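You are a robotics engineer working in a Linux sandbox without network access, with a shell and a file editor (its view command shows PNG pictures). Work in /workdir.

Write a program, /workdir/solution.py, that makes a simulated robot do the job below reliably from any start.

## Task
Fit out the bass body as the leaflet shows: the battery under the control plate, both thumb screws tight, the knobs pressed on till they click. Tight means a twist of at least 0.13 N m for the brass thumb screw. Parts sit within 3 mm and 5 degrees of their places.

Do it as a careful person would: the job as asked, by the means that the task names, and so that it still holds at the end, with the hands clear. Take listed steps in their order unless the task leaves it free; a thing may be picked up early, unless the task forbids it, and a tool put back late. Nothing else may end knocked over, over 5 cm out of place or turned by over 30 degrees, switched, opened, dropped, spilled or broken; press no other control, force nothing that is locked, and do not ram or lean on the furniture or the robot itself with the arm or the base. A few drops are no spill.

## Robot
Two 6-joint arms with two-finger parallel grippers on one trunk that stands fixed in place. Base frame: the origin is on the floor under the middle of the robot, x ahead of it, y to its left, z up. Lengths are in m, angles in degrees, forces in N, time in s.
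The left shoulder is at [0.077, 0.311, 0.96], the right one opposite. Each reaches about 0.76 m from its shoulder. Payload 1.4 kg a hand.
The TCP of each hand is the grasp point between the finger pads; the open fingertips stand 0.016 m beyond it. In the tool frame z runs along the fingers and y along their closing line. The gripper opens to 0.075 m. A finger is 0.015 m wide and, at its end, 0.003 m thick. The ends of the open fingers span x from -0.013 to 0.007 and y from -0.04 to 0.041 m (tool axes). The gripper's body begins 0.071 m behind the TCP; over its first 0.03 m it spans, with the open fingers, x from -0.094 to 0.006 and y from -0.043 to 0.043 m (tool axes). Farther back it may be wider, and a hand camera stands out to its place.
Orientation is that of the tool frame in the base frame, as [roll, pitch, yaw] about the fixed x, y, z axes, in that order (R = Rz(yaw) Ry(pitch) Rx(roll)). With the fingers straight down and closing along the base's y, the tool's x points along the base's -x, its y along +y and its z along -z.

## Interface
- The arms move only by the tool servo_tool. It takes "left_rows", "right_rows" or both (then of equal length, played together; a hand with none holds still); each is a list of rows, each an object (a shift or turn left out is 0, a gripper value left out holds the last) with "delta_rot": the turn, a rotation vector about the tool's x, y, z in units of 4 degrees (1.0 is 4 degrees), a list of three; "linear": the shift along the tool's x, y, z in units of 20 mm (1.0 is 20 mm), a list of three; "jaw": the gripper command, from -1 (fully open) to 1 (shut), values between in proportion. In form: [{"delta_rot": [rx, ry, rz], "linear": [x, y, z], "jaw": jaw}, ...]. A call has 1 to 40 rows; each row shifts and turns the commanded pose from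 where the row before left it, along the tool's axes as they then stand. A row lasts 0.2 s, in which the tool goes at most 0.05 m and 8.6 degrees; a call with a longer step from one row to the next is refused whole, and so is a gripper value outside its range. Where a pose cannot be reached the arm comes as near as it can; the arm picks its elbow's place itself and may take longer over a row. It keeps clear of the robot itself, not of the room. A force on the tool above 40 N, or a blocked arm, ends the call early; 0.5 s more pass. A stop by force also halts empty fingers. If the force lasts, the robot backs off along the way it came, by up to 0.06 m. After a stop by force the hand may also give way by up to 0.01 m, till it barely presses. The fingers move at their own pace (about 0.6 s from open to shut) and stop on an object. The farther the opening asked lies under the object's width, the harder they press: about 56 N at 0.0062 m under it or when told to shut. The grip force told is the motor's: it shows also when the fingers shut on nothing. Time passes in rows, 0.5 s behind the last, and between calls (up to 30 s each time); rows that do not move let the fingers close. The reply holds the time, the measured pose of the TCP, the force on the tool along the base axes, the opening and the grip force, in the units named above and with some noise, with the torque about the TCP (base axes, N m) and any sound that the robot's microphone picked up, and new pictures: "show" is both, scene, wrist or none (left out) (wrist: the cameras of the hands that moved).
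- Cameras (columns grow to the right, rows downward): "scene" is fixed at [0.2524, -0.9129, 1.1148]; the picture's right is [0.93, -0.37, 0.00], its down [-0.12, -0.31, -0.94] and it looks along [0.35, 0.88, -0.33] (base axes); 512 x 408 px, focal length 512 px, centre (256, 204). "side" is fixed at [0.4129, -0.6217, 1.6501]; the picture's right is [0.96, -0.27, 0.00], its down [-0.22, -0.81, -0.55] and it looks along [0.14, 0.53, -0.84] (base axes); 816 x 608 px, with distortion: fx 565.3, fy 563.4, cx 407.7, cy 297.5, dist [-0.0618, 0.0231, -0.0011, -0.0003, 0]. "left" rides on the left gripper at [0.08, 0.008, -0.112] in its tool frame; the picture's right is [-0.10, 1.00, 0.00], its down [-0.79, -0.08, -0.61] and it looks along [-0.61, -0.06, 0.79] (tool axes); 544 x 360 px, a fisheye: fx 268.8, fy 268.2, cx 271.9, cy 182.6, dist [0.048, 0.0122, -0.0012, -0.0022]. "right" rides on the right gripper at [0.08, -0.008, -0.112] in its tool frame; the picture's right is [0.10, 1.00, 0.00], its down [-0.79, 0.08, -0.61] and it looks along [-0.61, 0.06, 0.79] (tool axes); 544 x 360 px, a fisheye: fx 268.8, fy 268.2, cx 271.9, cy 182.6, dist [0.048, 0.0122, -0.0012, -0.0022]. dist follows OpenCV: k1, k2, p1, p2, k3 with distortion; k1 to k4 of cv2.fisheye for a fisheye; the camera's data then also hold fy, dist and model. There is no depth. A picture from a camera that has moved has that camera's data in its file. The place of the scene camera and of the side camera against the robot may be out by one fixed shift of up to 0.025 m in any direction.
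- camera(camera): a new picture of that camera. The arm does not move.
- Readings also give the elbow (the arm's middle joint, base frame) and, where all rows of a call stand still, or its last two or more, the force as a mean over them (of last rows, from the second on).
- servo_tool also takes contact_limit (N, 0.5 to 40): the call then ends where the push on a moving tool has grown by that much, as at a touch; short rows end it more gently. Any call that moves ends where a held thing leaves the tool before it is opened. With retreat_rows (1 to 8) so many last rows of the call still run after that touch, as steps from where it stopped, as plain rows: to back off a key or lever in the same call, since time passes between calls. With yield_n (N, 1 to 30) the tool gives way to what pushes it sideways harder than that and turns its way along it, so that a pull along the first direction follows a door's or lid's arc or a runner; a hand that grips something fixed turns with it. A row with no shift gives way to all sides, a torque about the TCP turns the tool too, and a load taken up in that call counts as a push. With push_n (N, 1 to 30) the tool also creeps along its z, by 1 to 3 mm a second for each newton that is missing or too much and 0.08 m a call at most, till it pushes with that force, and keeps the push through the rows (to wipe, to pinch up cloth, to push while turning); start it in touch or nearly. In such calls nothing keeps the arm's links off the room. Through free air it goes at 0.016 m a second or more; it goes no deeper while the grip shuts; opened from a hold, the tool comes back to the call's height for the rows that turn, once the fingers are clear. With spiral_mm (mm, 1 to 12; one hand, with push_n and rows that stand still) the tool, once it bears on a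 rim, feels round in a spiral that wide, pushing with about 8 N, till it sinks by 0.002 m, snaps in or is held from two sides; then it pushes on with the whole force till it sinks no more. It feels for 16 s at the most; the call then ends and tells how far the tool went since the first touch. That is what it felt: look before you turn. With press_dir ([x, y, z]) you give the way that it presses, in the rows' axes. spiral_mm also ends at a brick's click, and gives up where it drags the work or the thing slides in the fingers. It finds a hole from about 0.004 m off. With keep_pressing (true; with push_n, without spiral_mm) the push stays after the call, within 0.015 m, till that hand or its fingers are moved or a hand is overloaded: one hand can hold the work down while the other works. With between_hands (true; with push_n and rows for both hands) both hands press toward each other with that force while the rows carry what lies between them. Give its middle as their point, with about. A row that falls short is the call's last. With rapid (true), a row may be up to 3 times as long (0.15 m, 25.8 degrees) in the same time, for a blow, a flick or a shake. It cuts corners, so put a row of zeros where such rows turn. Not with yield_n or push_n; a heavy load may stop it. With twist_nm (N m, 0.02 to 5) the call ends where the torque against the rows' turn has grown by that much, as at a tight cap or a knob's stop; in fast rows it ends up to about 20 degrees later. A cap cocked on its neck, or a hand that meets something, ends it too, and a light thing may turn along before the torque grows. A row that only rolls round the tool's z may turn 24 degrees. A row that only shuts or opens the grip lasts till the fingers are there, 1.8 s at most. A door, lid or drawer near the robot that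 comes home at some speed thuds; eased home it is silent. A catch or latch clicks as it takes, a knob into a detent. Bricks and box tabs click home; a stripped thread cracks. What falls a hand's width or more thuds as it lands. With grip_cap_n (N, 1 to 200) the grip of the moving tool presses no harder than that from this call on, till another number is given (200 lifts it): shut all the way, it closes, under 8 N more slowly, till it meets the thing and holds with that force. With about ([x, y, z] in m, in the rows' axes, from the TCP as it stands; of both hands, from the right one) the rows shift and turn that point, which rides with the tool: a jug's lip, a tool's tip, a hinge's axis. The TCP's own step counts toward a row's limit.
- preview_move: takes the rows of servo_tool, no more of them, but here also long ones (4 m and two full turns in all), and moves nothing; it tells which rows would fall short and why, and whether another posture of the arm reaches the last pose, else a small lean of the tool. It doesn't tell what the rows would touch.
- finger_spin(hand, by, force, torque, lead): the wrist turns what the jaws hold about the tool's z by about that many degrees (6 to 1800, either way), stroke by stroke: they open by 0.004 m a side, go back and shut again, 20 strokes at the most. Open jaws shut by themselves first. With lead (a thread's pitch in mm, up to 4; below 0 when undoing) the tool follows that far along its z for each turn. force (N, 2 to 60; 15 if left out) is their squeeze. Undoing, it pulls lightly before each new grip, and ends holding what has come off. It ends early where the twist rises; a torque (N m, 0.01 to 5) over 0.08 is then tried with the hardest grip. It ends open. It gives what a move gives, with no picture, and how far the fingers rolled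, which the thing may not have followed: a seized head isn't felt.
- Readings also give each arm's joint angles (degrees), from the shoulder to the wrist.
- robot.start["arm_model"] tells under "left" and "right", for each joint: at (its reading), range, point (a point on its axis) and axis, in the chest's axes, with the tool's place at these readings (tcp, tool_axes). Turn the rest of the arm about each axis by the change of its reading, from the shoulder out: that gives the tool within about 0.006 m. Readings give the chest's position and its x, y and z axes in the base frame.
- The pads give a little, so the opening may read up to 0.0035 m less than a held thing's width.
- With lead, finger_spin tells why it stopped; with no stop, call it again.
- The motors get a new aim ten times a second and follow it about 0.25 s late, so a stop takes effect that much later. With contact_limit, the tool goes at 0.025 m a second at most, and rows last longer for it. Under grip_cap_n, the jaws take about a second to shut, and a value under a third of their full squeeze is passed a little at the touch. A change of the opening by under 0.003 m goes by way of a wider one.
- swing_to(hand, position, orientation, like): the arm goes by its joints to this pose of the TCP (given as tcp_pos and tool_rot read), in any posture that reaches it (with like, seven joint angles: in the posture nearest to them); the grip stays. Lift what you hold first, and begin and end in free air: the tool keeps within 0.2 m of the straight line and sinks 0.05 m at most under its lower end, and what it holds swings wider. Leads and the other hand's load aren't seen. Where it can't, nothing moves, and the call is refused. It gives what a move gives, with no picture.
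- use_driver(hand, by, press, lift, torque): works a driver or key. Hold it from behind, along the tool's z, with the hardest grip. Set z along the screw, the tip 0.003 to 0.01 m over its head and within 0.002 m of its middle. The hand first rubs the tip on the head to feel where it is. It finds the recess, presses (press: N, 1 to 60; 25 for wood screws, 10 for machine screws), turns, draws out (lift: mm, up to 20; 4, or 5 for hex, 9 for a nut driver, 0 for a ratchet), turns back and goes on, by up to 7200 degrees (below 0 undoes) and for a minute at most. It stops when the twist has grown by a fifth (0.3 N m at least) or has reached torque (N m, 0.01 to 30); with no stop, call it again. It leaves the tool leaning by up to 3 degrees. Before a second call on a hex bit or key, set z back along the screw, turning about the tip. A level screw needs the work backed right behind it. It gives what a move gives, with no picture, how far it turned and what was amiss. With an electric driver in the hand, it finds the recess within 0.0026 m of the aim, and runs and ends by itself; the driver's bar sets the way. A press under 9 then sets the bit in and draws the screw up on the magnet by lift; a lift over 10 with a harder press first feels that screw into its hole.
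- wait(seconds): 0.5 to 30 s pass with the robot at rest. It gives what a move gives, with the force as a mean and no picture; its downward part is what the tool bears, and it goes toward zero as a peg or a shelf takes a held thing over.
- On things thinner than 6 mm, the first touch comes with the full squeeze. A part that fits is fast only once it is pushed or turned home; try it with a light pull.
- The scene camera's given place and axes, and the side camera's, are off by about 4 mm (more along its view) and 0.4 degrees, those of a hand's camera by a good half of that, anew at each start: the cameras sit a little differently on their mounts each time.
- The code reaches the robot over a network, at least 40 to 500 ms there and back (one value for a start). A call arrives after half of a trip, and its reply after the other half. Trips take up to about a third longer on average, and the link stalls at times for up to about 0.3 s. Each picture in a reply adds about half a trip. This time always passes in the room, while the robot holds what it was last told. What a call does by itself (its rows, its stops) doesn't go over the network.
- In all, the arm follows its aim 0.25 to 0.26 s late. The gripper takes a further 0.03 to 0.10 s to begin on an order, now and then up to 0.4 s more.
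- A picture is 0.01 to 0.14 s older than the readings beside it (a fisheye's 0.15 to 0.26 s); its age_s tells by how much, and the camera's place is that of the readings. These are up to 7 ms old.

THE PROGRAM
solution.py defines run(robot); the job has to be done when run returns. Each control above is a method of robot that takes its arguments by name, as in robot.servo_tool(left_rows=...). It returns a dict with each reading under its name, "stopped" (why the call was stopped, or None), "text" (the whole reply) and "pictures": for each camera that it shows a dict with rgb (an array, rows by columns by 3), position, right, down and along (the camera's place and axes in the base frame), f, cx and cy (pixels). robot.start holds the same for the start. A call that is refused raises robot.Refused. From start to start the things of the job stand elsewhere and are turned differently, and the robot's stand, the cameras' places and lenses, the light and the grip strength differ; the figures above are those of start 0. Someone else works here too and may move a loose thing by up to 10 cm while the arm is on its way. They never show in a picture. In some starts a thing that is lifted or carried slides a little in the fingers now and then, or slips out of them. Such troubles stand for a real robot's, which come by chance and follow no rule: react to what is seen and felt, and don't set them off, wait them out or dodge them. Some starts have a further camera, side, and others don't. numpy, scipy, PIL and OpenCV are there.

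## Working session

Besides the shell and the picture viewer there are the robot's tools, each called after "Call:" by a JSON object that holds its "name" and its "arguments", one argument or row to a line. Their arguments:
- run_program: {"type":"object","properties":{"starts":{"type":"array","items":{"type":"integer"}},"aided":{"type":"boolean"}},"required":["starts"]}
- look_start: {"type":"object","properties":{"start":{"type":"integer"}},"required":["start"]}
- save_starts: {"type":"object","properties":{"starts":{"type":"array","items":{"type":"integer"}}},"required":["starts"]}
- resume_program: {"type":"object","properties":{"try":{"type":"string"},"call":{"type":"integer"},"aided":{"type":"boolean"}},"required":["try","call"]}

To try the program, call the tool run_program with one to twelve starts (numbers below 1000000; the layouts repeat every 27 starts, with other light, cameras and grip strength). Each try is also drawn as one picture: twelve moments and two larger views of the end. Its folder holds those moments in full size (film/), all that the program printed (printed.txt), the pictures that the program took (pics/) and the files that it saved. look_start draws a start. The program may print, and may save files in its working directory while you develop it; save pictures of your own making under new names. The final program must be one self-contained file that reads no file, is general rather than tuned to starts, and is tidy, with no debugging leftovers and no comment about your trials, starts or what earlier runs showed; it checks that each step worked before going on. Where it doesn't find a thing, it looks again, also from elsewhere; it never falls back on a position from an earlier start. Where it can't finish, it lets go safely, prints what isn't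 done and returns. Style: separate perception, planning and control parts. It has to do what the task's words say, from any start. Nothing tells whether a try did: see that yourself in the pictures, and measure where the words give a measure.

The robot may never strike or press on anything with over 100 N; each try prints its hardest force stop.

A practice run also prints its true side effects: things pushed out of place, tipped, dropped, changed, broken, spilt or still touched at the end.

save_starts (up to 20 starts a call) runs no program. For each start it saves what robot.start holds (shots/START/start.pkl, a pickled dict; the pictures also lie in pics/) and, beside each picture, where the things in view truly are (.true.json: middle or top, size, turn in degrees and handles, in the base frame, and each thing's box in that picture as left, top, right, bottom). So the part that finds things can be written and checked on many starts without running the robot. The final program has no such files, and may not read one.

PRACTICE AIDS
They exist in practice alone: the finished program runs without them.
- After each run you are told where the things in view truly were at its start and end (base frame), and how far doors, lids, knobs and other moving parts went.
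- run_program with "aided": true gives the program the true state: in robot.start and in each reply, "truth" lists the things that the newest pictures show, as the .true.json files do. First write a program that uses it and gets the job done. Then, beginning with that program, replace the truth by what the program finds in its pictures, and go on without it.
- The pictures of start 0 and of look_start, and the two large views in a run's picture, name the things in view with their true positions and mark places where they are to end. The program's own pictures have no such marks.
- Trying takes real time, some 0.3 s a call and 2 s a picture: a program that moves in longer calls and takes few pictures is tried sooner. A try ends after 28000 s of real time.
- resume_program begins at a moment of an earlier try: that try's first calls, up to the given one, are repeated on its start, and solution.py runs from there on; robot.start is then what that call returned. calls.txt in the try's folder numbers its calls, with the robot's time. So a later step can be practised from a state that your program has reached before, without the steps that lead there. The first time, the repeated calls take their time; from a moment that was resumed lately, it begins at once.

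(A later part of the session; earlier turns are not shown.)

View /workdir/runs/025_start296/film.png

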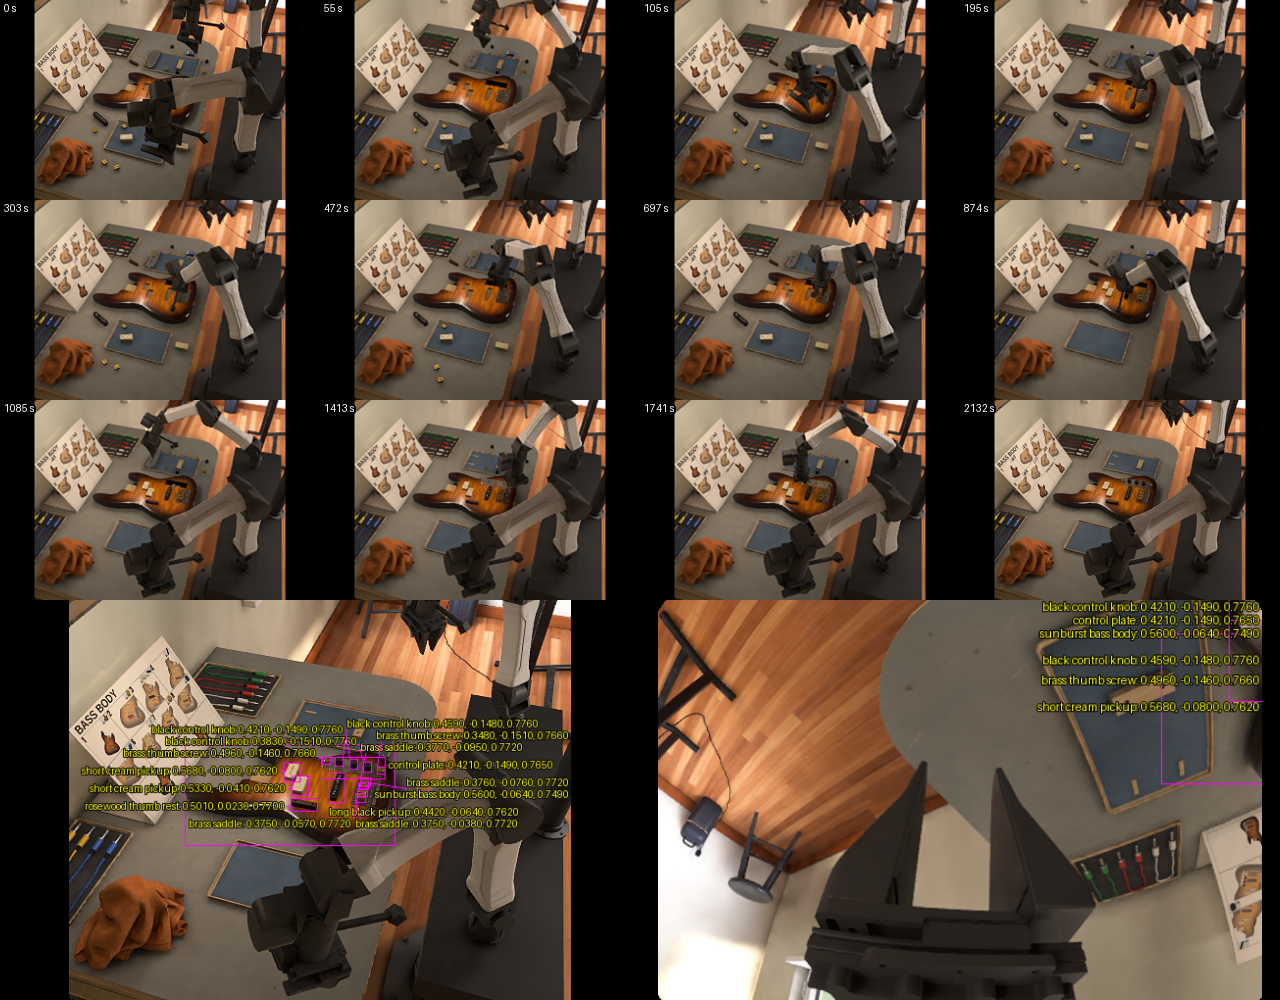

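```bash
cd /workdir && ls && wc -l src/* && cat build.py
```

```text
__pycache__
build.py
dev
e.py
ed.py
pics
plan.sh
pp
runs
shots
solution.py
src
src_015
src_017
src_019
src_021
src_022
src_023
src_024
src_025
start0
tr.py
tt
v
    16 src/00_head.py
    75 src/10_geometry.py
    74 src/15_shapes.py
    83 src/17_parts.py
   112 src/20_arm_model.py
   154 src/30_vision.py
   225 src/35_calibration.py
   249 src/40_parts_seen.py
   238 src/45_world.py
   381 src/50_planning.py
   146 src/60_control.py
   255 src/65_skills.py
   210 src/70_job.py
  2218 total
"""python build.py [dev suffix files...] -> solution.py ; always writes dev/sol.py"""
import glob,sys
s=''.join(open(f).read() for f in sorted(glob.glob('/workdir/src/*.py')))
open('/workdir/dev/sol.py','w').write(s)
if sys.argv[1:]!=['-']:
    open('/workdir/solution.py','w').write(s+''.join('\n\n'+open(f).read() for f in sys.argv[1:]))
```

```bash
cd /workdir && python build.py && sed -n 1,520p solution.py
```

```text
"""Fits out the bass body: saddles, pickups, thumb rest, battery, control plate, thumb screws, knobs.

The file has these parts: geometry, the shapes of the things, the arm's model, perception, planning,
control, and the job itself.  Lengths are in metres and angles in degrees, except in twists, which
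turn in radians.  A pose is a 4 x 4 matrix.  The arms' readings are too coarse for the work, so the hand
cameras calibrate them against the body and the two trays; "world" is the base frame after that correction.
"""
import contextlib
import itertools
from dataclasses import dataclass

import cv2
import numpy as np
from scipy.spatial import ConvexHull
from scipy.spatial.transform import Rotation


# ======================================================================================================
# Geometry
# ======================================================================================================

MM = 0.001
X, Y, Z = np.eye(3)


def rotation_of(vectors):
    """The matrices of rotation vectors."""
    return Rotation.from_rotvec(np.reshape(vectors, (-1, 3))).as_matrix().reshape(np.shape(vectors) + (3,))


def turn(axis, degrees):
    """The pose that turns about an axis through the origin; several angles give several poses."""
    return make_pose(rotation_of(np.radians(degrees)[..., None] * axis))


def shift(x=0.0, y=0.0, z=0.0):
    return make_pose(np.eye(3), (x, y, z))


def make_pose(rotation, position=0.0):
    pose = np.zeros(np.shape(rotation)[:-2] + (4, 4))
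    pose[..., :3, :3], pose[..., :3, 3], pose[..., 3, 3] = rotation, position, 1.0
    return pose


def level_pose(x, y, z, yaw):
    return shift(x, y, z) @ turn(Z, yaw)


def invert(pose):
    back = np.swapaxes(pose[..., :3, :3], -1, -2)
    return make_pose(back, -(back @ pose[..., :3, 3:])[..., 0])


def apply(pose, points):
    """Points (n, 3) carried by one pose, or by each of several."""
    moved = np.asarray(points, float) @ np.swapaxes(pose[..., :3, :3], -1, -2)
    return moved + (pose[:3, 3] if pose.ndim == 2 else pose[..., None, :3, 3])


def nudge(pose, twist):
    """The pose shifted by twist[:3] and turned about its own origin by twist[3:], in the outer axes."""
    return make_pose(rotation_of(twist[..., 3:]) @ pose[:3, :3], pose[:3, 3] + twist[..., :3])


def twist_between(first, second):
    """The twist with which nudge takes the first pose to the second."""
    rotation = Rotation.from_matrix(second[:3, :3] @ first[:3, :3].T).as_rotvec()
    return np.r_[second[:3, 3] - first[:3, 3], rotation]


def gap_between(first, second):
    """How far apart two poses are: (distance, degrees)."""
    twist = twist_between(first, second)
    return norm(twist[:3]), np.degrees(norm(twist[3:]))


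def norm(vectors):
    return np.linalg.norm(vectors, axis=-1)


def dot(first, second):
    return np.sum(first * second, -1)


def unit(vectors):
    return vectors / (norm(vectors)[..., None] + 1e-12)


def tilt_of(pose):
    return np.degrees(np.arccos(np.clip(pose[..., 2, 2], -1.0, 1.0)))


# ======================================================================================================
# The shapes of the things (the figures given to the makers of shapes are in millimetres)
# ======================================================================================================

TABLE, BODY_TOP, BRIDGE_TOP = 0.720, 0.762, 0.7692


def oblong(length, width, z=0.0, x=0.0, y=0.0, radius=0.0):
    """A level rectangle with rounded corners, counterclockwise."""
    arc = np.radians(np.linspace(0, 90, 2 + int(min(radius, 6)))) if radius else np.zeros(1)
    return MM * np.array([(x + sx * (length / 2 - radius) + radius * np.cos(angle),
                           y + sy * (width / 2 - radius) + radius * np.sin(angle), z)
                          for corner, (sx, sy) in enumerate(((1, 1), (-1, 1), (-1, -1), (1, -1)))
                          for angle in arc + corner * np.pi / 2])


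def circle(diameter, z=0.0, x=0.0, y=0.0):
    angles = np.radians(np.arange(0, 360, 15 if diameter > 8 else 30))
    return MM * (np.c_[np.cos(angles), np.sin(angles), 0 * angles] * diameter / 2 + (x, y, z))


def block(length, width, low, high, x=0.0, y=0.0, radius=0.0):
    return np.vstack([oblong(length, width, z, x, y, radius) for z in (low, high)])


def cylinder(diameter, low, high, x=0.0, y=0.0):
    return np.vstack([circle(diameter, z, x, y) for z in (low, high)])


# The body's frame: on its top face in the middle of the long pocket, with x toward the neck.
BODY_OUTLINE = MM * np.array([(x, y, 0) for x, y in (
    (-140, 0), (-138, -60), (-131, -105), (-115, -141), (-90, -163), (-59, -169), (-28, -161), (5, -142), (42, -119),
    (84, -107), (139, -116), (193, -128), (228, -124), (248, -112), (246, -95), (215, -83), (190, -70), (181, -52),
    (192, -38), (230, -40), (240, 18), (258, 52), (290, 72), (340, 80), (374, 92), (372, 108), (340, 124), (280, 136),
    (220, 131), (165, 116), (129, 110), (89, 119), (30, 146), (-10, 157), (-45, 158), (-88, 148), (-118, 126),
    (-135, 85))])
CAVITY_X, CAVITY_Y, SCREW_SPAN, SHAFT_PITCH = -23.0, -83.85, 73.6, 37.7
POCKETS = [oblong(20.9, 94.65), oblong(28.85, 55.75, 0, 91.7, 21), oblong(28.85, 55.75, 0, 124.25, -20.95)]
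CAVITY = oblong(114.85, 39.1, 0, CAVITY_X, CAVITY_Y)
NECK_POCKET = oblong(52, 62, 0, 198, -0.5)
BRIDGE = oblong(60, 91, 0, -75.7, 0)
BODY_RELIEF = [CAVITY - 28 * MM * Z, BRIDGE + (BRIDGE_TOP - BODY_TOP) * Z, oblong(6, 91, 14, -103),
               *(circle(3, 8, x, 84.4) for x in (39.7, 83.3)), *(rim - 12 * MM * Z for rim in POCKETS + [NECK_POCKET])]
BODY_MIDDLE = MM * np.array([119, -5, 0])
PULL_POINT, PUSH_POINT = MM * np.array([(127, -10, -9), (184, -2, -9)])     # for sliding it toward its neck, and back
POCKET_PLAY = 0.011         # how far the fingertips go from there before the body follows
TRAY_BLOCKS = [oblong(27, 80, 17, -49), oblong(35, 8, 8, 113, -40), oblong(35, 8, 8, 113, 40)]

# From the table under the body's middle: the table's top, the part of it that holds no other goods, and the leaflet
# and the wall that stand behind it.
TABLE_TOP = oblong(650, 1200, 0, -15, radius=100)
WORK_AREA = MM * np.array([(x, side * y, 0) for side in (1, -1)
                           for x, y in ((230, 340), (90, 560), (-220, 560), (-295, 460))[::side]])
BACKDROP = [oblong(300, 400, 250, 425), oblong(300, 1600, 500, 550)]

# The robot's own slab, which carries the arms and overhangs the table: its top, and the corners of a box around it.
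SLAB_TOP = oblong(245, 900, 893, 42.5)
SLAB_LOW, SLAB_HIGH = np.array([(-0.08, -0.45, 0.8), (0.165, 0.45, 0.895)])

# A finger in the tool's frame, with y counted from its pad: the outer edge on the camera's side, the pad's
# far edge and the tip, as the hand's camera sees them.
FINGER_LINES = [MM * np.array(line) for line in (
    [(7.5, 2.6, 10.3), (7.5, 6.5, -12.7), (7.5, 9.6, -20.7), (7.5, 22.2, -50.7), (7.5, 22.5, -62.7)],
    [(-10, 0, 9.4), (-22, 0, -6.7), (-36, 0, -28.9)],
    [(7.5, 0.5, 12.7), (7.5, 1.9, 12.7)])]
FINGER = MM * np.array([(7.5, 0, 13), (7.5, 2.5, 13), (5, 0, 16), (5, 2.5, 16), (-7, 0, 16), (-7, 2.5, 16),
                        (7.5, 22.5, -51), (7.5, 22.5, -71), (7.5, 0, -71), (-65, 0, -71), (-65, 22.5, -71)])
FINGER_RAIL = block(68, 86, -85, -66, x=-26)


def both_fingers(points, gap):
    return [(points + gap / 2 * Y) * (1, side, 1) for side in (1, -1)]


def bevelled(length, width, low, high, radius, bevel, x=0.0):
    return np.vstack([block(length, width, low + bevel, high - bevel, x, 0, radius),
                      block(length - 2 * bevel, width - 2 * bevel, low, high, x, 0, radius)])


@dataclass(eq=False)
class Kind:
    """A kind of part.  Its frame lies in its middle, and has the body's axes when the part is in its seat."""
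    name: str
    side: str               # the hand on whose side such parts are laid out
    colour: str
    pieces: list            # its convex pieces, the main one first
    marks: list             # lines on its upper face
    period: int             # the turn about z that leaves it as it was; 0 if it is round
    seats: list             # where its middle belongs, in the body's frame (mm)
    entry: float            # how far above its seat it stands if it misses it (mm)
    holds: list             # where the fingers may take it: (point, turn from closing along y, width)
    hold_height: float      # how far above such a point the fingertips then are (mm)
    rests: tuple = ()       # the turns from upright in which it may lie as well
    patch: np.ndarray = None    # a stretch of its upper face that hasn't its colour

    def __post_init__(self):
        self.corners = np.vstack(self.pieces)
        self.radius = norm(self.corners).max()
        self.faces = ConvexHull(self.pieces[0]).equations

    def resting(self, rest, step, whole_turn=False):
        """The part lying this way on the level z = 0, at all yaws that differ."""
        period = self.period if abs(rest[2, 2]) > 0.9 and not whole_turn else 360
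        return shift(z=-apply(rest, self.corners)[:, 2].min()) @ turn(Z, np.arange(0, period or 1, step)) @ rest


UPRIGHT, ON_SIDES, ON_END, UPSIDE_DOWN = np.eye(4), turn(X, (90, -90)), turn(Y, 90), turn(X, 180)
ON_TIP_AND_RIM = turn(Y, 53)
ALONG_X, ALONG_Y, ALONG_Z = turn(Z, 90), np.eye(4), turn(X, (90, -90))
TERMINAL_PATCH = oblong(13.5, 24, 7.9, 14.8)
SHAFTS = [step * SHAFT_PITCH for step in (1, 0, -1)]

SADDLE = Kind(
    "saddle", "left", "brass", [bevelled(21.5, 14.5, -7.5, 7.5, 0.9, 0.9)], marks=[oblong(20, 4.5, 7.5)], period=180,
    seats=[(-65.2, y, 10.2) for y in (-28.2, -9.4, 9.4, 28.2)], entry=4.2,
    holds=[((0, y, 0), ALONG_X, 22) for y in (0, -3.5, 3.5)] + [((0, 0, 0), ALONG_Y, 15)], hold_height=7.4,
    rests=(*ON_SIDES, ON_END, UPSIDE_DOWN))
CREAM_PICKUP = Kind(
    "cream pickup", "left", "cream", [bevelled(28, 55, -12, 12.5, 4.1, 1.5)],
    marks=[circle(3.8, 12.5, 0, y) for y in (-13.55, -5.5, 5.5, 13.55)], period=180,
    seats=[(124.25, -20.95, 0), (91.7, 21, 0)], entry=11,
    holds=[((0, y, 0), ALONG_X, 28) for y in (0, -16, 16)] + [((x, 0, 0), ALONG_Y, 55) for x in (0, -6, 6)],
    hold_height=10.8, rests=(ON_SIDES[0], ON_END, UPSIDE_DOWN))
LONG_PICKUP = Kind(
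    "long pickup", "left", "black", [bevelled(19.3, 93.4, -12, 11.5, 3.8, 1.1)],
    marks=[circle(4.9, 11.5, 0, 19.05 * pair + side) for pair in (-1.5, -0.5, 0.5, 1.5) for side in (-4, 4)],
    period=180, seats=[(0, 0, 0)], entry=11,
    holds=[((0, y, 0), ALONG_X, 20) for y in (0, -18, 18, -36, 36)]
    + [((0, y, 0), closing, 24) for y in (-36, 36) for closing in ALONG_Z],
    hold_height=10.8, rests=(ON_SIDES[0], ON_END, UPSIDE_DOWN))
THUMB_REST = Kind(
    "thumb rest", "right", "rosewood", [bevelled(64, 14, -8, 8, 1.5, 1.4)],
    marks=[circle(4.55, 8, x) for x in (-22.1, 22.1)], period=180, seats=[(61.5, 84.4, 8)], entry=8,
    holds=[((x, 0, 0), ALONG_Y, 14) for x in (0, -22, 22)] + [((0, 0, 0), ALONG_X, 64)], hold_height=4,
    rests=(ON_SIDES[0],))
BATTERY = Kind(
    "battery", "right", "blue", [bevelled(45.4, 25.2, -8.5, 7.9, 0.9, 0.5, -0.7)], marks=[TERMINAL_PATCH], period=360,
    seats=[(CAVITY_X, CAVITY_Y, -25.2)], entry=5.5,
    holds=[((0, y, 0), ALONG_X, 48) for y in (0, -5, 5)] + [((x, 0, 0), ALONG_Y, 26) for x in (0, -14, 14)],
    hold_height=7, rests=(*ON_SIDES, UPSIDE_DOWN), patch=TERMINAL_PATCH)
PLATE = Kind(
    "control plate", "right", "chrome", [block(169, 50, -3.5, -2, radius=22.5)]
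    + [cylinder(6, -2, 14, x) for x in SHAFTS] + [cylinder(16, -14.5, -3.5, x) for x in SHAFTS],
    marks=[circle(4.1, -2, x) for x in (-74, 74)], period=180, seats=[(CAVITY_X, CAVITY_Y, 3)], entry=11,
    holds=[((0, 0, 0), turn(Z, yaw), 6) for yaw in range(0, 180, 15)], hold_height=13.5)
SCREW = Kind(
    "thumb screw", "right", "brass",
    [np.vstack([cylinder(19.5, 1.5, 9.3), cylinder(18.1, 0.8, 10)]), cylinder(3.6, -10, 0.8)], marks=[], period=0,
    seats=[(CAVITY_X + x, CAVITY_Y, 7.1) for x in (SCREW_SPAN, -SCREW_SPAN)], entry=4.5,
    holds=[((0, 0, 5.4), ALONG_Y, 20)], hold_height=2.5, rests=(ON_END, ON_TIP_AND_RIM, UPSIDE_DOWN))
KNOB = Kind(
    "knob", "right", "black", [np.vstack([cylinder(19.5, -9.5, 5.6), circle(13.5, 8.8)])], marks=[], period=0,
    seats=[(CAVITY_X + x, CAVITY_Y, 14) for x in SHAFTS], entry=13,
    holds=[((0, 0, 0), ALONG_Y, 20)], hold_height=3, rests=(ON_END, UPSIDE_DOWN))
KINDS = (SADDLE, CREAM_PICKUP, LONG_PICKUP, THUMB_REST, BATTERY, PLATE, SCREW, KNOB)


# ======================================================================================================
# The arm's model
# ======================================================================================================

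HANDS = ("left", "right")
FULL_GAP = 0.075
FINGERS_DOWN = make_pose(np.diag([-1.0, 1.0, -1.0]))


class ArmModel:
    """One arm's kinematics, with the errors that lie between its readings and the true place of its hand."""

    AXES = np.array([Z, Y, Y, Y, X, Z])
    LINKS = np.array([(20.03, 0, 0), (0, 0, 263.98), (0, 0, 252.2), (0, 0, 74.07), (0, 0, 0), (44, 0, 166.24)]) * MM
    LIMITS = np.array([(-148, 148), (-88, 118), (20, 161), (-74, 101.7), (-88, 88), (-118, 118)])
    STIFFNESS = np.array([80, 80, 80, 10, 10, 10])      # N m for each radian
    MASSES = np.array([0.0, 1.4, 1.0, 0.45, 0.4, 0.7])
    MASS_CENTRES = np.array([(0, 0, 0), (0, 0, 132), (0, 0, 126), (0, 0, 37), (0, 0, 35), (9, 0, 76)]) * MM

    # The errors, six to a row: the twists of the arm's foot and of the hand on the wrist; then for each
    # joint its offset, its give per N m, its play under gravity, and slack that changes as it moves.
    FOOT, HAND, OFFSET, GIVE, PLAY, SLACK = range(6)
    ERROR_MEAN = np.array([(0, 0, 0, 0, -0.014, 0), (0, 0, 0, 0, 0, 0), (0, 0.9, 0, 1.5, 0, 0),
                           (0, 0, 0, 0.3, 0.4, 0), (0, 0, 0, 0.12, 0.06, 0), (0, 0, 0, 0, 0, 0)])
    ERROR_SPREAD = np.array([(0.008, 0.005, 0.005, 0.009, 0.012, 0), (0.001, 0.001, 0.001, 0.004, 0.004, 0.004),
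                             (0.6, 0.8, 0.8, 2.5, 2, 2), (0, 0.08, 0.1, 0.2, 0.2, 0.2),
                             (0, 0, 0, 0.08, 0.08, 0.08), (0.12, 0.04, 0.04, 0.06, 0.06, 0.08)])

    def __init__(self, hand):
        self.foot = shift(0.06, 0.3 if hand == "left" else -0.3, 0.96)
        self.errors = self.ERROR_MEAN.copy()

    def frames(self, joints):
        """From the foot: the pose of each link at its joint, and last that of the tool."""
        pose, frames = np.eye(4), []
        for number, (axis, link) in enumerate(zip(self.AXES, self.LINKS)):
            frames.append(pose @ turn(axis, joints[..., number]))
            pose = frames[-1] @ shift(*link)
        return np.stack(frames + [pose], -3)

    def solve(self, tool, least_bend=0.0):
        """The joint angles for a tool pose from the foot.  It falls short rather than bend the elbow too little."""
        x, y, z, position = np.moveaxis(tool[..., :3, :], -1, 0)
        wrist = position - self.LINKS[5, 0] * x - self.LINKS[5, 2] * z
        outward = unit(wrist * (1, 1, 0))
        across = np.cross(Z, outward)
        pitch = np.pi - np.arctan2(dot(z, outward), -z[..., 2])
        upper, fore, hand = self.LINKS[1:4, 2]
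        out = dot(wrist, outward) - self.LINKS[0, 0] - hand * np.sin(pitch)
        up = wrist[..., 2] - hand * np.cos(pitch)
        cosine = (out ** 2 + up ** 2 - upper ** 2 - fore ** 2) / (2 * upper * fore)
        elbow = np.arccos(np.clip(cosine, -1, np.cos(np.radians(least_bend))))
        shoulder = np.arctan2(out, up) - np.arctan2(fore * np.sin(elbow), upper + fore * np.cos(elbow))
        return np.degrees(np.stack([
            np.arctan2(wrist[..., 1], wrist[..., 0]), shoulder, elbow, pitch - shoulder - elbow,
            -np.arcsin(np.clip(dot(z, across), -1, 1)), np.arctan2(dot(x, across), dot(y, across))], -1))

    def bearing(self, point):
        """The direction from the arm's foot to a point."""
        return np.degrees(np.arctan2(*(point - self.foot[:3, 3])[1::-1]))

    def span(self, points):
        """The level distance from the arm's foot to points."""
        return norm(points[..., :2] - self.foot[:2, 3])

    def margin(self, joints):
        """How many degrees the joint nearest to its end has left."""
        return np.minimum(joints - self.LIMITS[:, 0], self.LIMITS[:, 1] - joints).min(-1)

    def gravity_torques(self, joints):
        links = self.frames(joints)[..., :6, :3, :]
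        axes, origins = (links[..., :3] @ self.AXES[..., None])[..., 0], links[..., 3]
        centres = origins + (links[..., :3] @ self.MASS_CENTRES[..., None])[..., 0]
        beyond = np.triu(np.ones((6, 6))) * self.MASSES
        return dot(axes, np.cross(beyond @ centres - beyond.sum(1)[:, None] * origins, -9.8 * Z))

    def pressing(self, joints, force):
        """The aims at which the joints, held where they are, make the tool exert a force."""
        frames = self.frames(joints)[..., :3, :]
        axes = (frames[..., :6, :, :3] @ self.AXES[..., None])[..., 0]
        torques = dot(axes, np.cross(frames[..., 6:, :, 3] - frames[..., :6, :, 3], force))
        return np.clip(joints + np.degrees(torques / self.STIFFNESS), *self.LIMITS.T)

    def joint_errors(self, joints, errors):
        offset, give, play, slack = np.moveaxis(errors[..., self.OFFSET:, :], -2, 0)
        load = self.gravity_torques(joints)
        return offset + give * load + play * np.tanh(load / 0.05) + slack

    def read_pose(self, joints):
        """The tool's pose as the robot reckons it."""
        return self.foot @ self.frames(joints)[..., 6, :, :]

    def read_joints(self, read_pose):
        return self.solve(invert(self.foot) @ read_pose)

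    def true_pose(self, joints, errors=None):
        """The tool's pose in the world."""
        errors = self.errors if errors is None else errors
        tool = self.frames(joints + self.joint_errors(joints, errors))[..., 6, :, :]
        return nudge(self.foot, errors[..., self.FOOT, :]) @ tool @ nudge(np.eye(4), errors[..., self.HAND, :])

    def rough_joints(self, true_pose, least_bend=0.0):
        """The joint readings for a pose of the tool in the world, without what gravity and slack do."""
        foot, hand = nudge(self.foot, self.errors[self.FOOT]), nudge(np.eye(4), self.errors[self.HAND])
        return self.solve(invert(foot) @ true_pose @ invert(hand), least_bend) - self.errors[self.OFFSET]

    def joints_for(self, true_pose):
        """The joint readings at which the tool has this pose in the world, as far as the joints go."""
        rough = self.rough_joints(true_pose, self.LIMITS[2, 0] + self.errors[self.OFFSET, 2] + 0.5)
        return np.clip(rough + self.errors[self.OFFSET] - self.joint_errors(rough, self.errors), *self.LIMITS.T)


# ======================================================================================================
# Perception: pictures and edges
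# ======================================================================================================

class View:
    """A hand camera's picture, with the camera's pose.  Its masks: clear is where the robot hides nothing, and body
    is where the body hides what is lower than its top."""

    def __init__(self, picture, pose):
        self.rgb = np.asarray(picture["rgb"], np.float32)
        self.focal, self.centre = np.array([picture["f"], picture["fy"]]), np.array([picture["cx"], picture["cy"]])
        self.lens = np.r_[np.asarray(picture["dist"])[::-1], 1.0]
        self.pose = pose
        self.clear = np.pad(np.ones(np.subtract(self.rgb.shape[:2], 4), np.uint8), 2)
        self.body = np.zeros_like(self.clear)

    @property
    def eye(self):
        return self.pose[:3, 3]

    def project(self, points):
        local = (points - self.eye) @ self.pose[:3, :3]
        angle = np.minimum(np.arctan2(norm(local[..., :2]), local[..., 2]), 1.5)
        return unit(local[..., :2]) * (angle * np.polyval(self.lens, angle ** 2))[..., None] * self.focal + self.centre

    def rays(self, pixels):
        flat, angles = (pixels - self.centre) / self.focal, np.linspace(0, 1.5, 300)
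        angle = np.interp(norm(flat), angles * np.polyval(self.lens, angles ** 2), angles)[..., None]
        return np.concatenate([unit(flat) * np.sin(angle), np.cos(angle)], -1) @ self.pose[:3, :3].T

    def on_level(self, pixels, height):
        """Where the rays of these pixels come down to a height."""
        rays = self.rays(pixels)
        return self.eye + rays * (height - self.eye[2]) / np.minimum(rays[..., 2:], -0.01)

    def paint(self, loops, grow=0):
        """A mask of what lies inside these closed lines, grown by some pixels."""
        mask = np.zeros_like(self.clear)
        for loop in loops:
            cv2.fillPoly(mask, [np.int32(self.project(subdivide(loop, 4)) * 8)], 1, shift=3)
        return cv2.dilate(mask, disc(grow))

    def edges(self, contour, reach, clear):
        """Looks across a contour.  For each of its points that is in the clear: the strength of the edge at
        every half pixel within reach, and how many pixels it goes across for a metre along each axis."""
        points, tangents = contour[:, :3], contour[:, 3:6]
        pixels = self.project(points)
        along = unit(self.project(points + 1e-4 * tangents) - pixels)
        across = along[:, ::-1] * (-1, 1)
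        line = pixels[:, None] + across[:, None] * np.arange(-reach - 0.75, reach + 1, 0.5)[:, None]
        colour = np.mean([sample(self.rgb, line + side * along[:, None], cv2.INTER_CUBIC) for side in (-1, 0, 1)], 0)
        slope = colour[:, 3:] - colour[:, :-3]
        strength = np.where(contour[:, 6:] > 0, slope[..., 0] - slope[..., 2], norm(slope) * 0.7)
        strength /= colour.max((1, 2))[:, None] + 25
        in_clear = sample(clear, line, cv2.INTER_NEAREST)
        strength *= in_clear[:, 3:] & in_clear[:, :-3]
        screened = sample(self.body, pixels[None], cv2.INTER_NEAREST)[0] & (points[:, 2] < BODY_TOP - 2 * MM)
        seen = in_clear[:, line.shape[1] // 2] > screened
        rates = dot(self.project(points[:, None] + 1e-5 * np.eye(3)) - pixels[:, None], across[:, None]) / 1e-5
        return seen, np.maximum(strength[seen], 0), rates[seen]


def sample(image, pixels, interpolation=cv2.INTER_LINEAR):
    return cv2.remap(image, np.float32(pixels), None, interpolation)


def disc(radius):
    return cv2.getStructuringElement(cv2.MORPH_ELLIPSE, (2 * radius + 1, 2 * radius + 1))


def subdivide(loop, parts):
    steps = (np.roll(loop, -1, 0) - loop)[:, None] * np.arange(parts)[:, None] / parts
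    return (loop[:, None] + steps).reshape(-1, 3)


def silhouette(corners, eye):
    """The closed line that bounds a convex piece for this eye, counterclockwise."""
    ahead = unit(corners.mean(0) - eye)
    right = unit(np.cross(ahead, (0.31, 0.57, 0.1)))
    flat = (corners - eye) @ np.c_[right, np.cross(right, ahead)] / np.maximum((corners - eye) @ ahead, MM)[:, None]
    return corners[cv2.convexHull(np.float32(flat), returnPoints=False)[:, 0]]


def trace(loop, spacing, least=8):
    """A contour along a closed line.  Its rows hold a point, the tangent, and 1 if the outside is the warmer."""
    sides = np.roll(loop, -1, 0) - loop
    ends = np.cumsum(norm(sides))
    count = max(least, int(ends[-1] / spacing))
    stations = (np.arange(count) + 0.5) * ends[-1] / count
    side = np.searchsorted(ends, stations)
    tangents = unit(sides[side])
    return np.c_[loop[side] + sides[side] + tangents * (stations - ends[side])[:, None], tangents, np.zeros(count)]


def carry_contour(pose, contour):
    return np.c_[apply(pose, contour[:, :3]), contour[:, 3:6] @ pose[:3, :3].T, contour[:, 6]]


def twist_rates(points, rates, origin):
    """How many pixels edge points go across for each component of a twist about the origin."""
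    return np.c_[rates, np.cross(points - origin, rates)]


FAINT_EDGE, PLAIN_EDGE = 0.04, 0.12


def edge_peaks(strength):
    """For each half pixel of each profile: the exact offset of the peak there, and its weight (0 if none)."""
    left, middle, right = strength[:, :-2], strength[:, 1:-1], strength[:, 2:]
    is_peak = (middle > left) & (middle >= right) & (middle > FAINT_EDGE) & (left * right > 0)
    fraction = np.clip((left - right) / np.minimum(left - 2 * middle + right, -1e-9) / 2, -1, 1)
    return (np.arange(middle.shape[1]) - middle.shape[1] // 2 + fraction) / 2, is_peak * middle / (middle + PLAIN_EDGE)


def best_guess(strength, rates, guesses=600, points=6):
    """Tries steps that each put a few points on edges, and returns the one that suits all points best."""
    random = np.random.default_rng(0)
    offsets, weights = edge_peaks(strength)
    odds = (weights ** 2 * np.exp(-offsets ** 2 / (4 * norm(rates)[:, None] ** 2 + 4))).ravel() + 1e-12
    chosen = random.choice(odds.size, (guesses, points), p=odds / odds.sum())
    rows = rates[chosen // offsets.shape[1]]
    columns = rows.transpose(0, 2, 1)
    steps = (columns @ np.linalg.solve(rows @ columns + 0.3 * np.eye(points), offsets.ravel()[chosen, None]))[..., 0]
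    steps[0] = 0
    reward = np.pad(cv2.GaussianBlur(strength / (strength + PLAIN_EDGE), (5, 1), 0), ((0, 0), (1, 1)))
    cells = np.clip(np.int32(2 * steps @ rates.T + reward.shape[1] / 2), 0, reward.shape[1] - 1)
    return steps[np.argmax(reward[np.arange(len(rates)), cells].sum(1) - 0.15 * norm(steps) ** 2)]


def align(observe, unknowns):
    """Finds the unknowns, each of mean 0 and spread 1, that lay a model's contour on a picture's edges.

    observe(values, reach) gives the edge profiles and their rates for the unknowns.  Returned are the values,
    a square root of their covariance, and for each point in view whether it lies on an edge."""
    values = np.zeros(unknowns)
    _, rates = observe(values, 2)
    if len(rates) < 8:
        return values, np.eye(unknowns), np.zeros(len(rates), bool)
    values = best_guess(*observe(values, int(np.clip(3.5 * np.percentile(norm(rates), 80), 4, 30))))
    for reach, scale in ((5, 1.6), (3, 1.0), (3, 0.7), (3, 0.7)):
        strength, rates = observe(values, reach)
        offsets, weights = edge_peaks(strength)
        step, rows = np.zeros(unknowns), np.arange(len(rates))
        for _ in range(4):
            misses = offsets - (rates @ step)[:, None]
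            best = np.argmax(weights / (1 + (misses / (3 * scale)) ** 2), 1)
            trust = 2 * weights[rows, best] / (1 + (misses[rows, best] / scale) ** 2) ** 2
            information = rates.T @ (rates * trust[:, None]) + np.eye(unknowns)
            step = np.linalg.solve(information, rates.T @ (trust * offsets[rows, best]) - values)
        values = values + step
    on_edge = (weights[rows, best] > 0) & (np.abs(misses[rows, best]) < 0.8)
    return values, np.linalg.cholesky(np.linalg.inv(information)), on_edge


# ======================================================================================================
# Perception: the body, the trays, and the calibration of the arms against them
# ======================================================================================================
```

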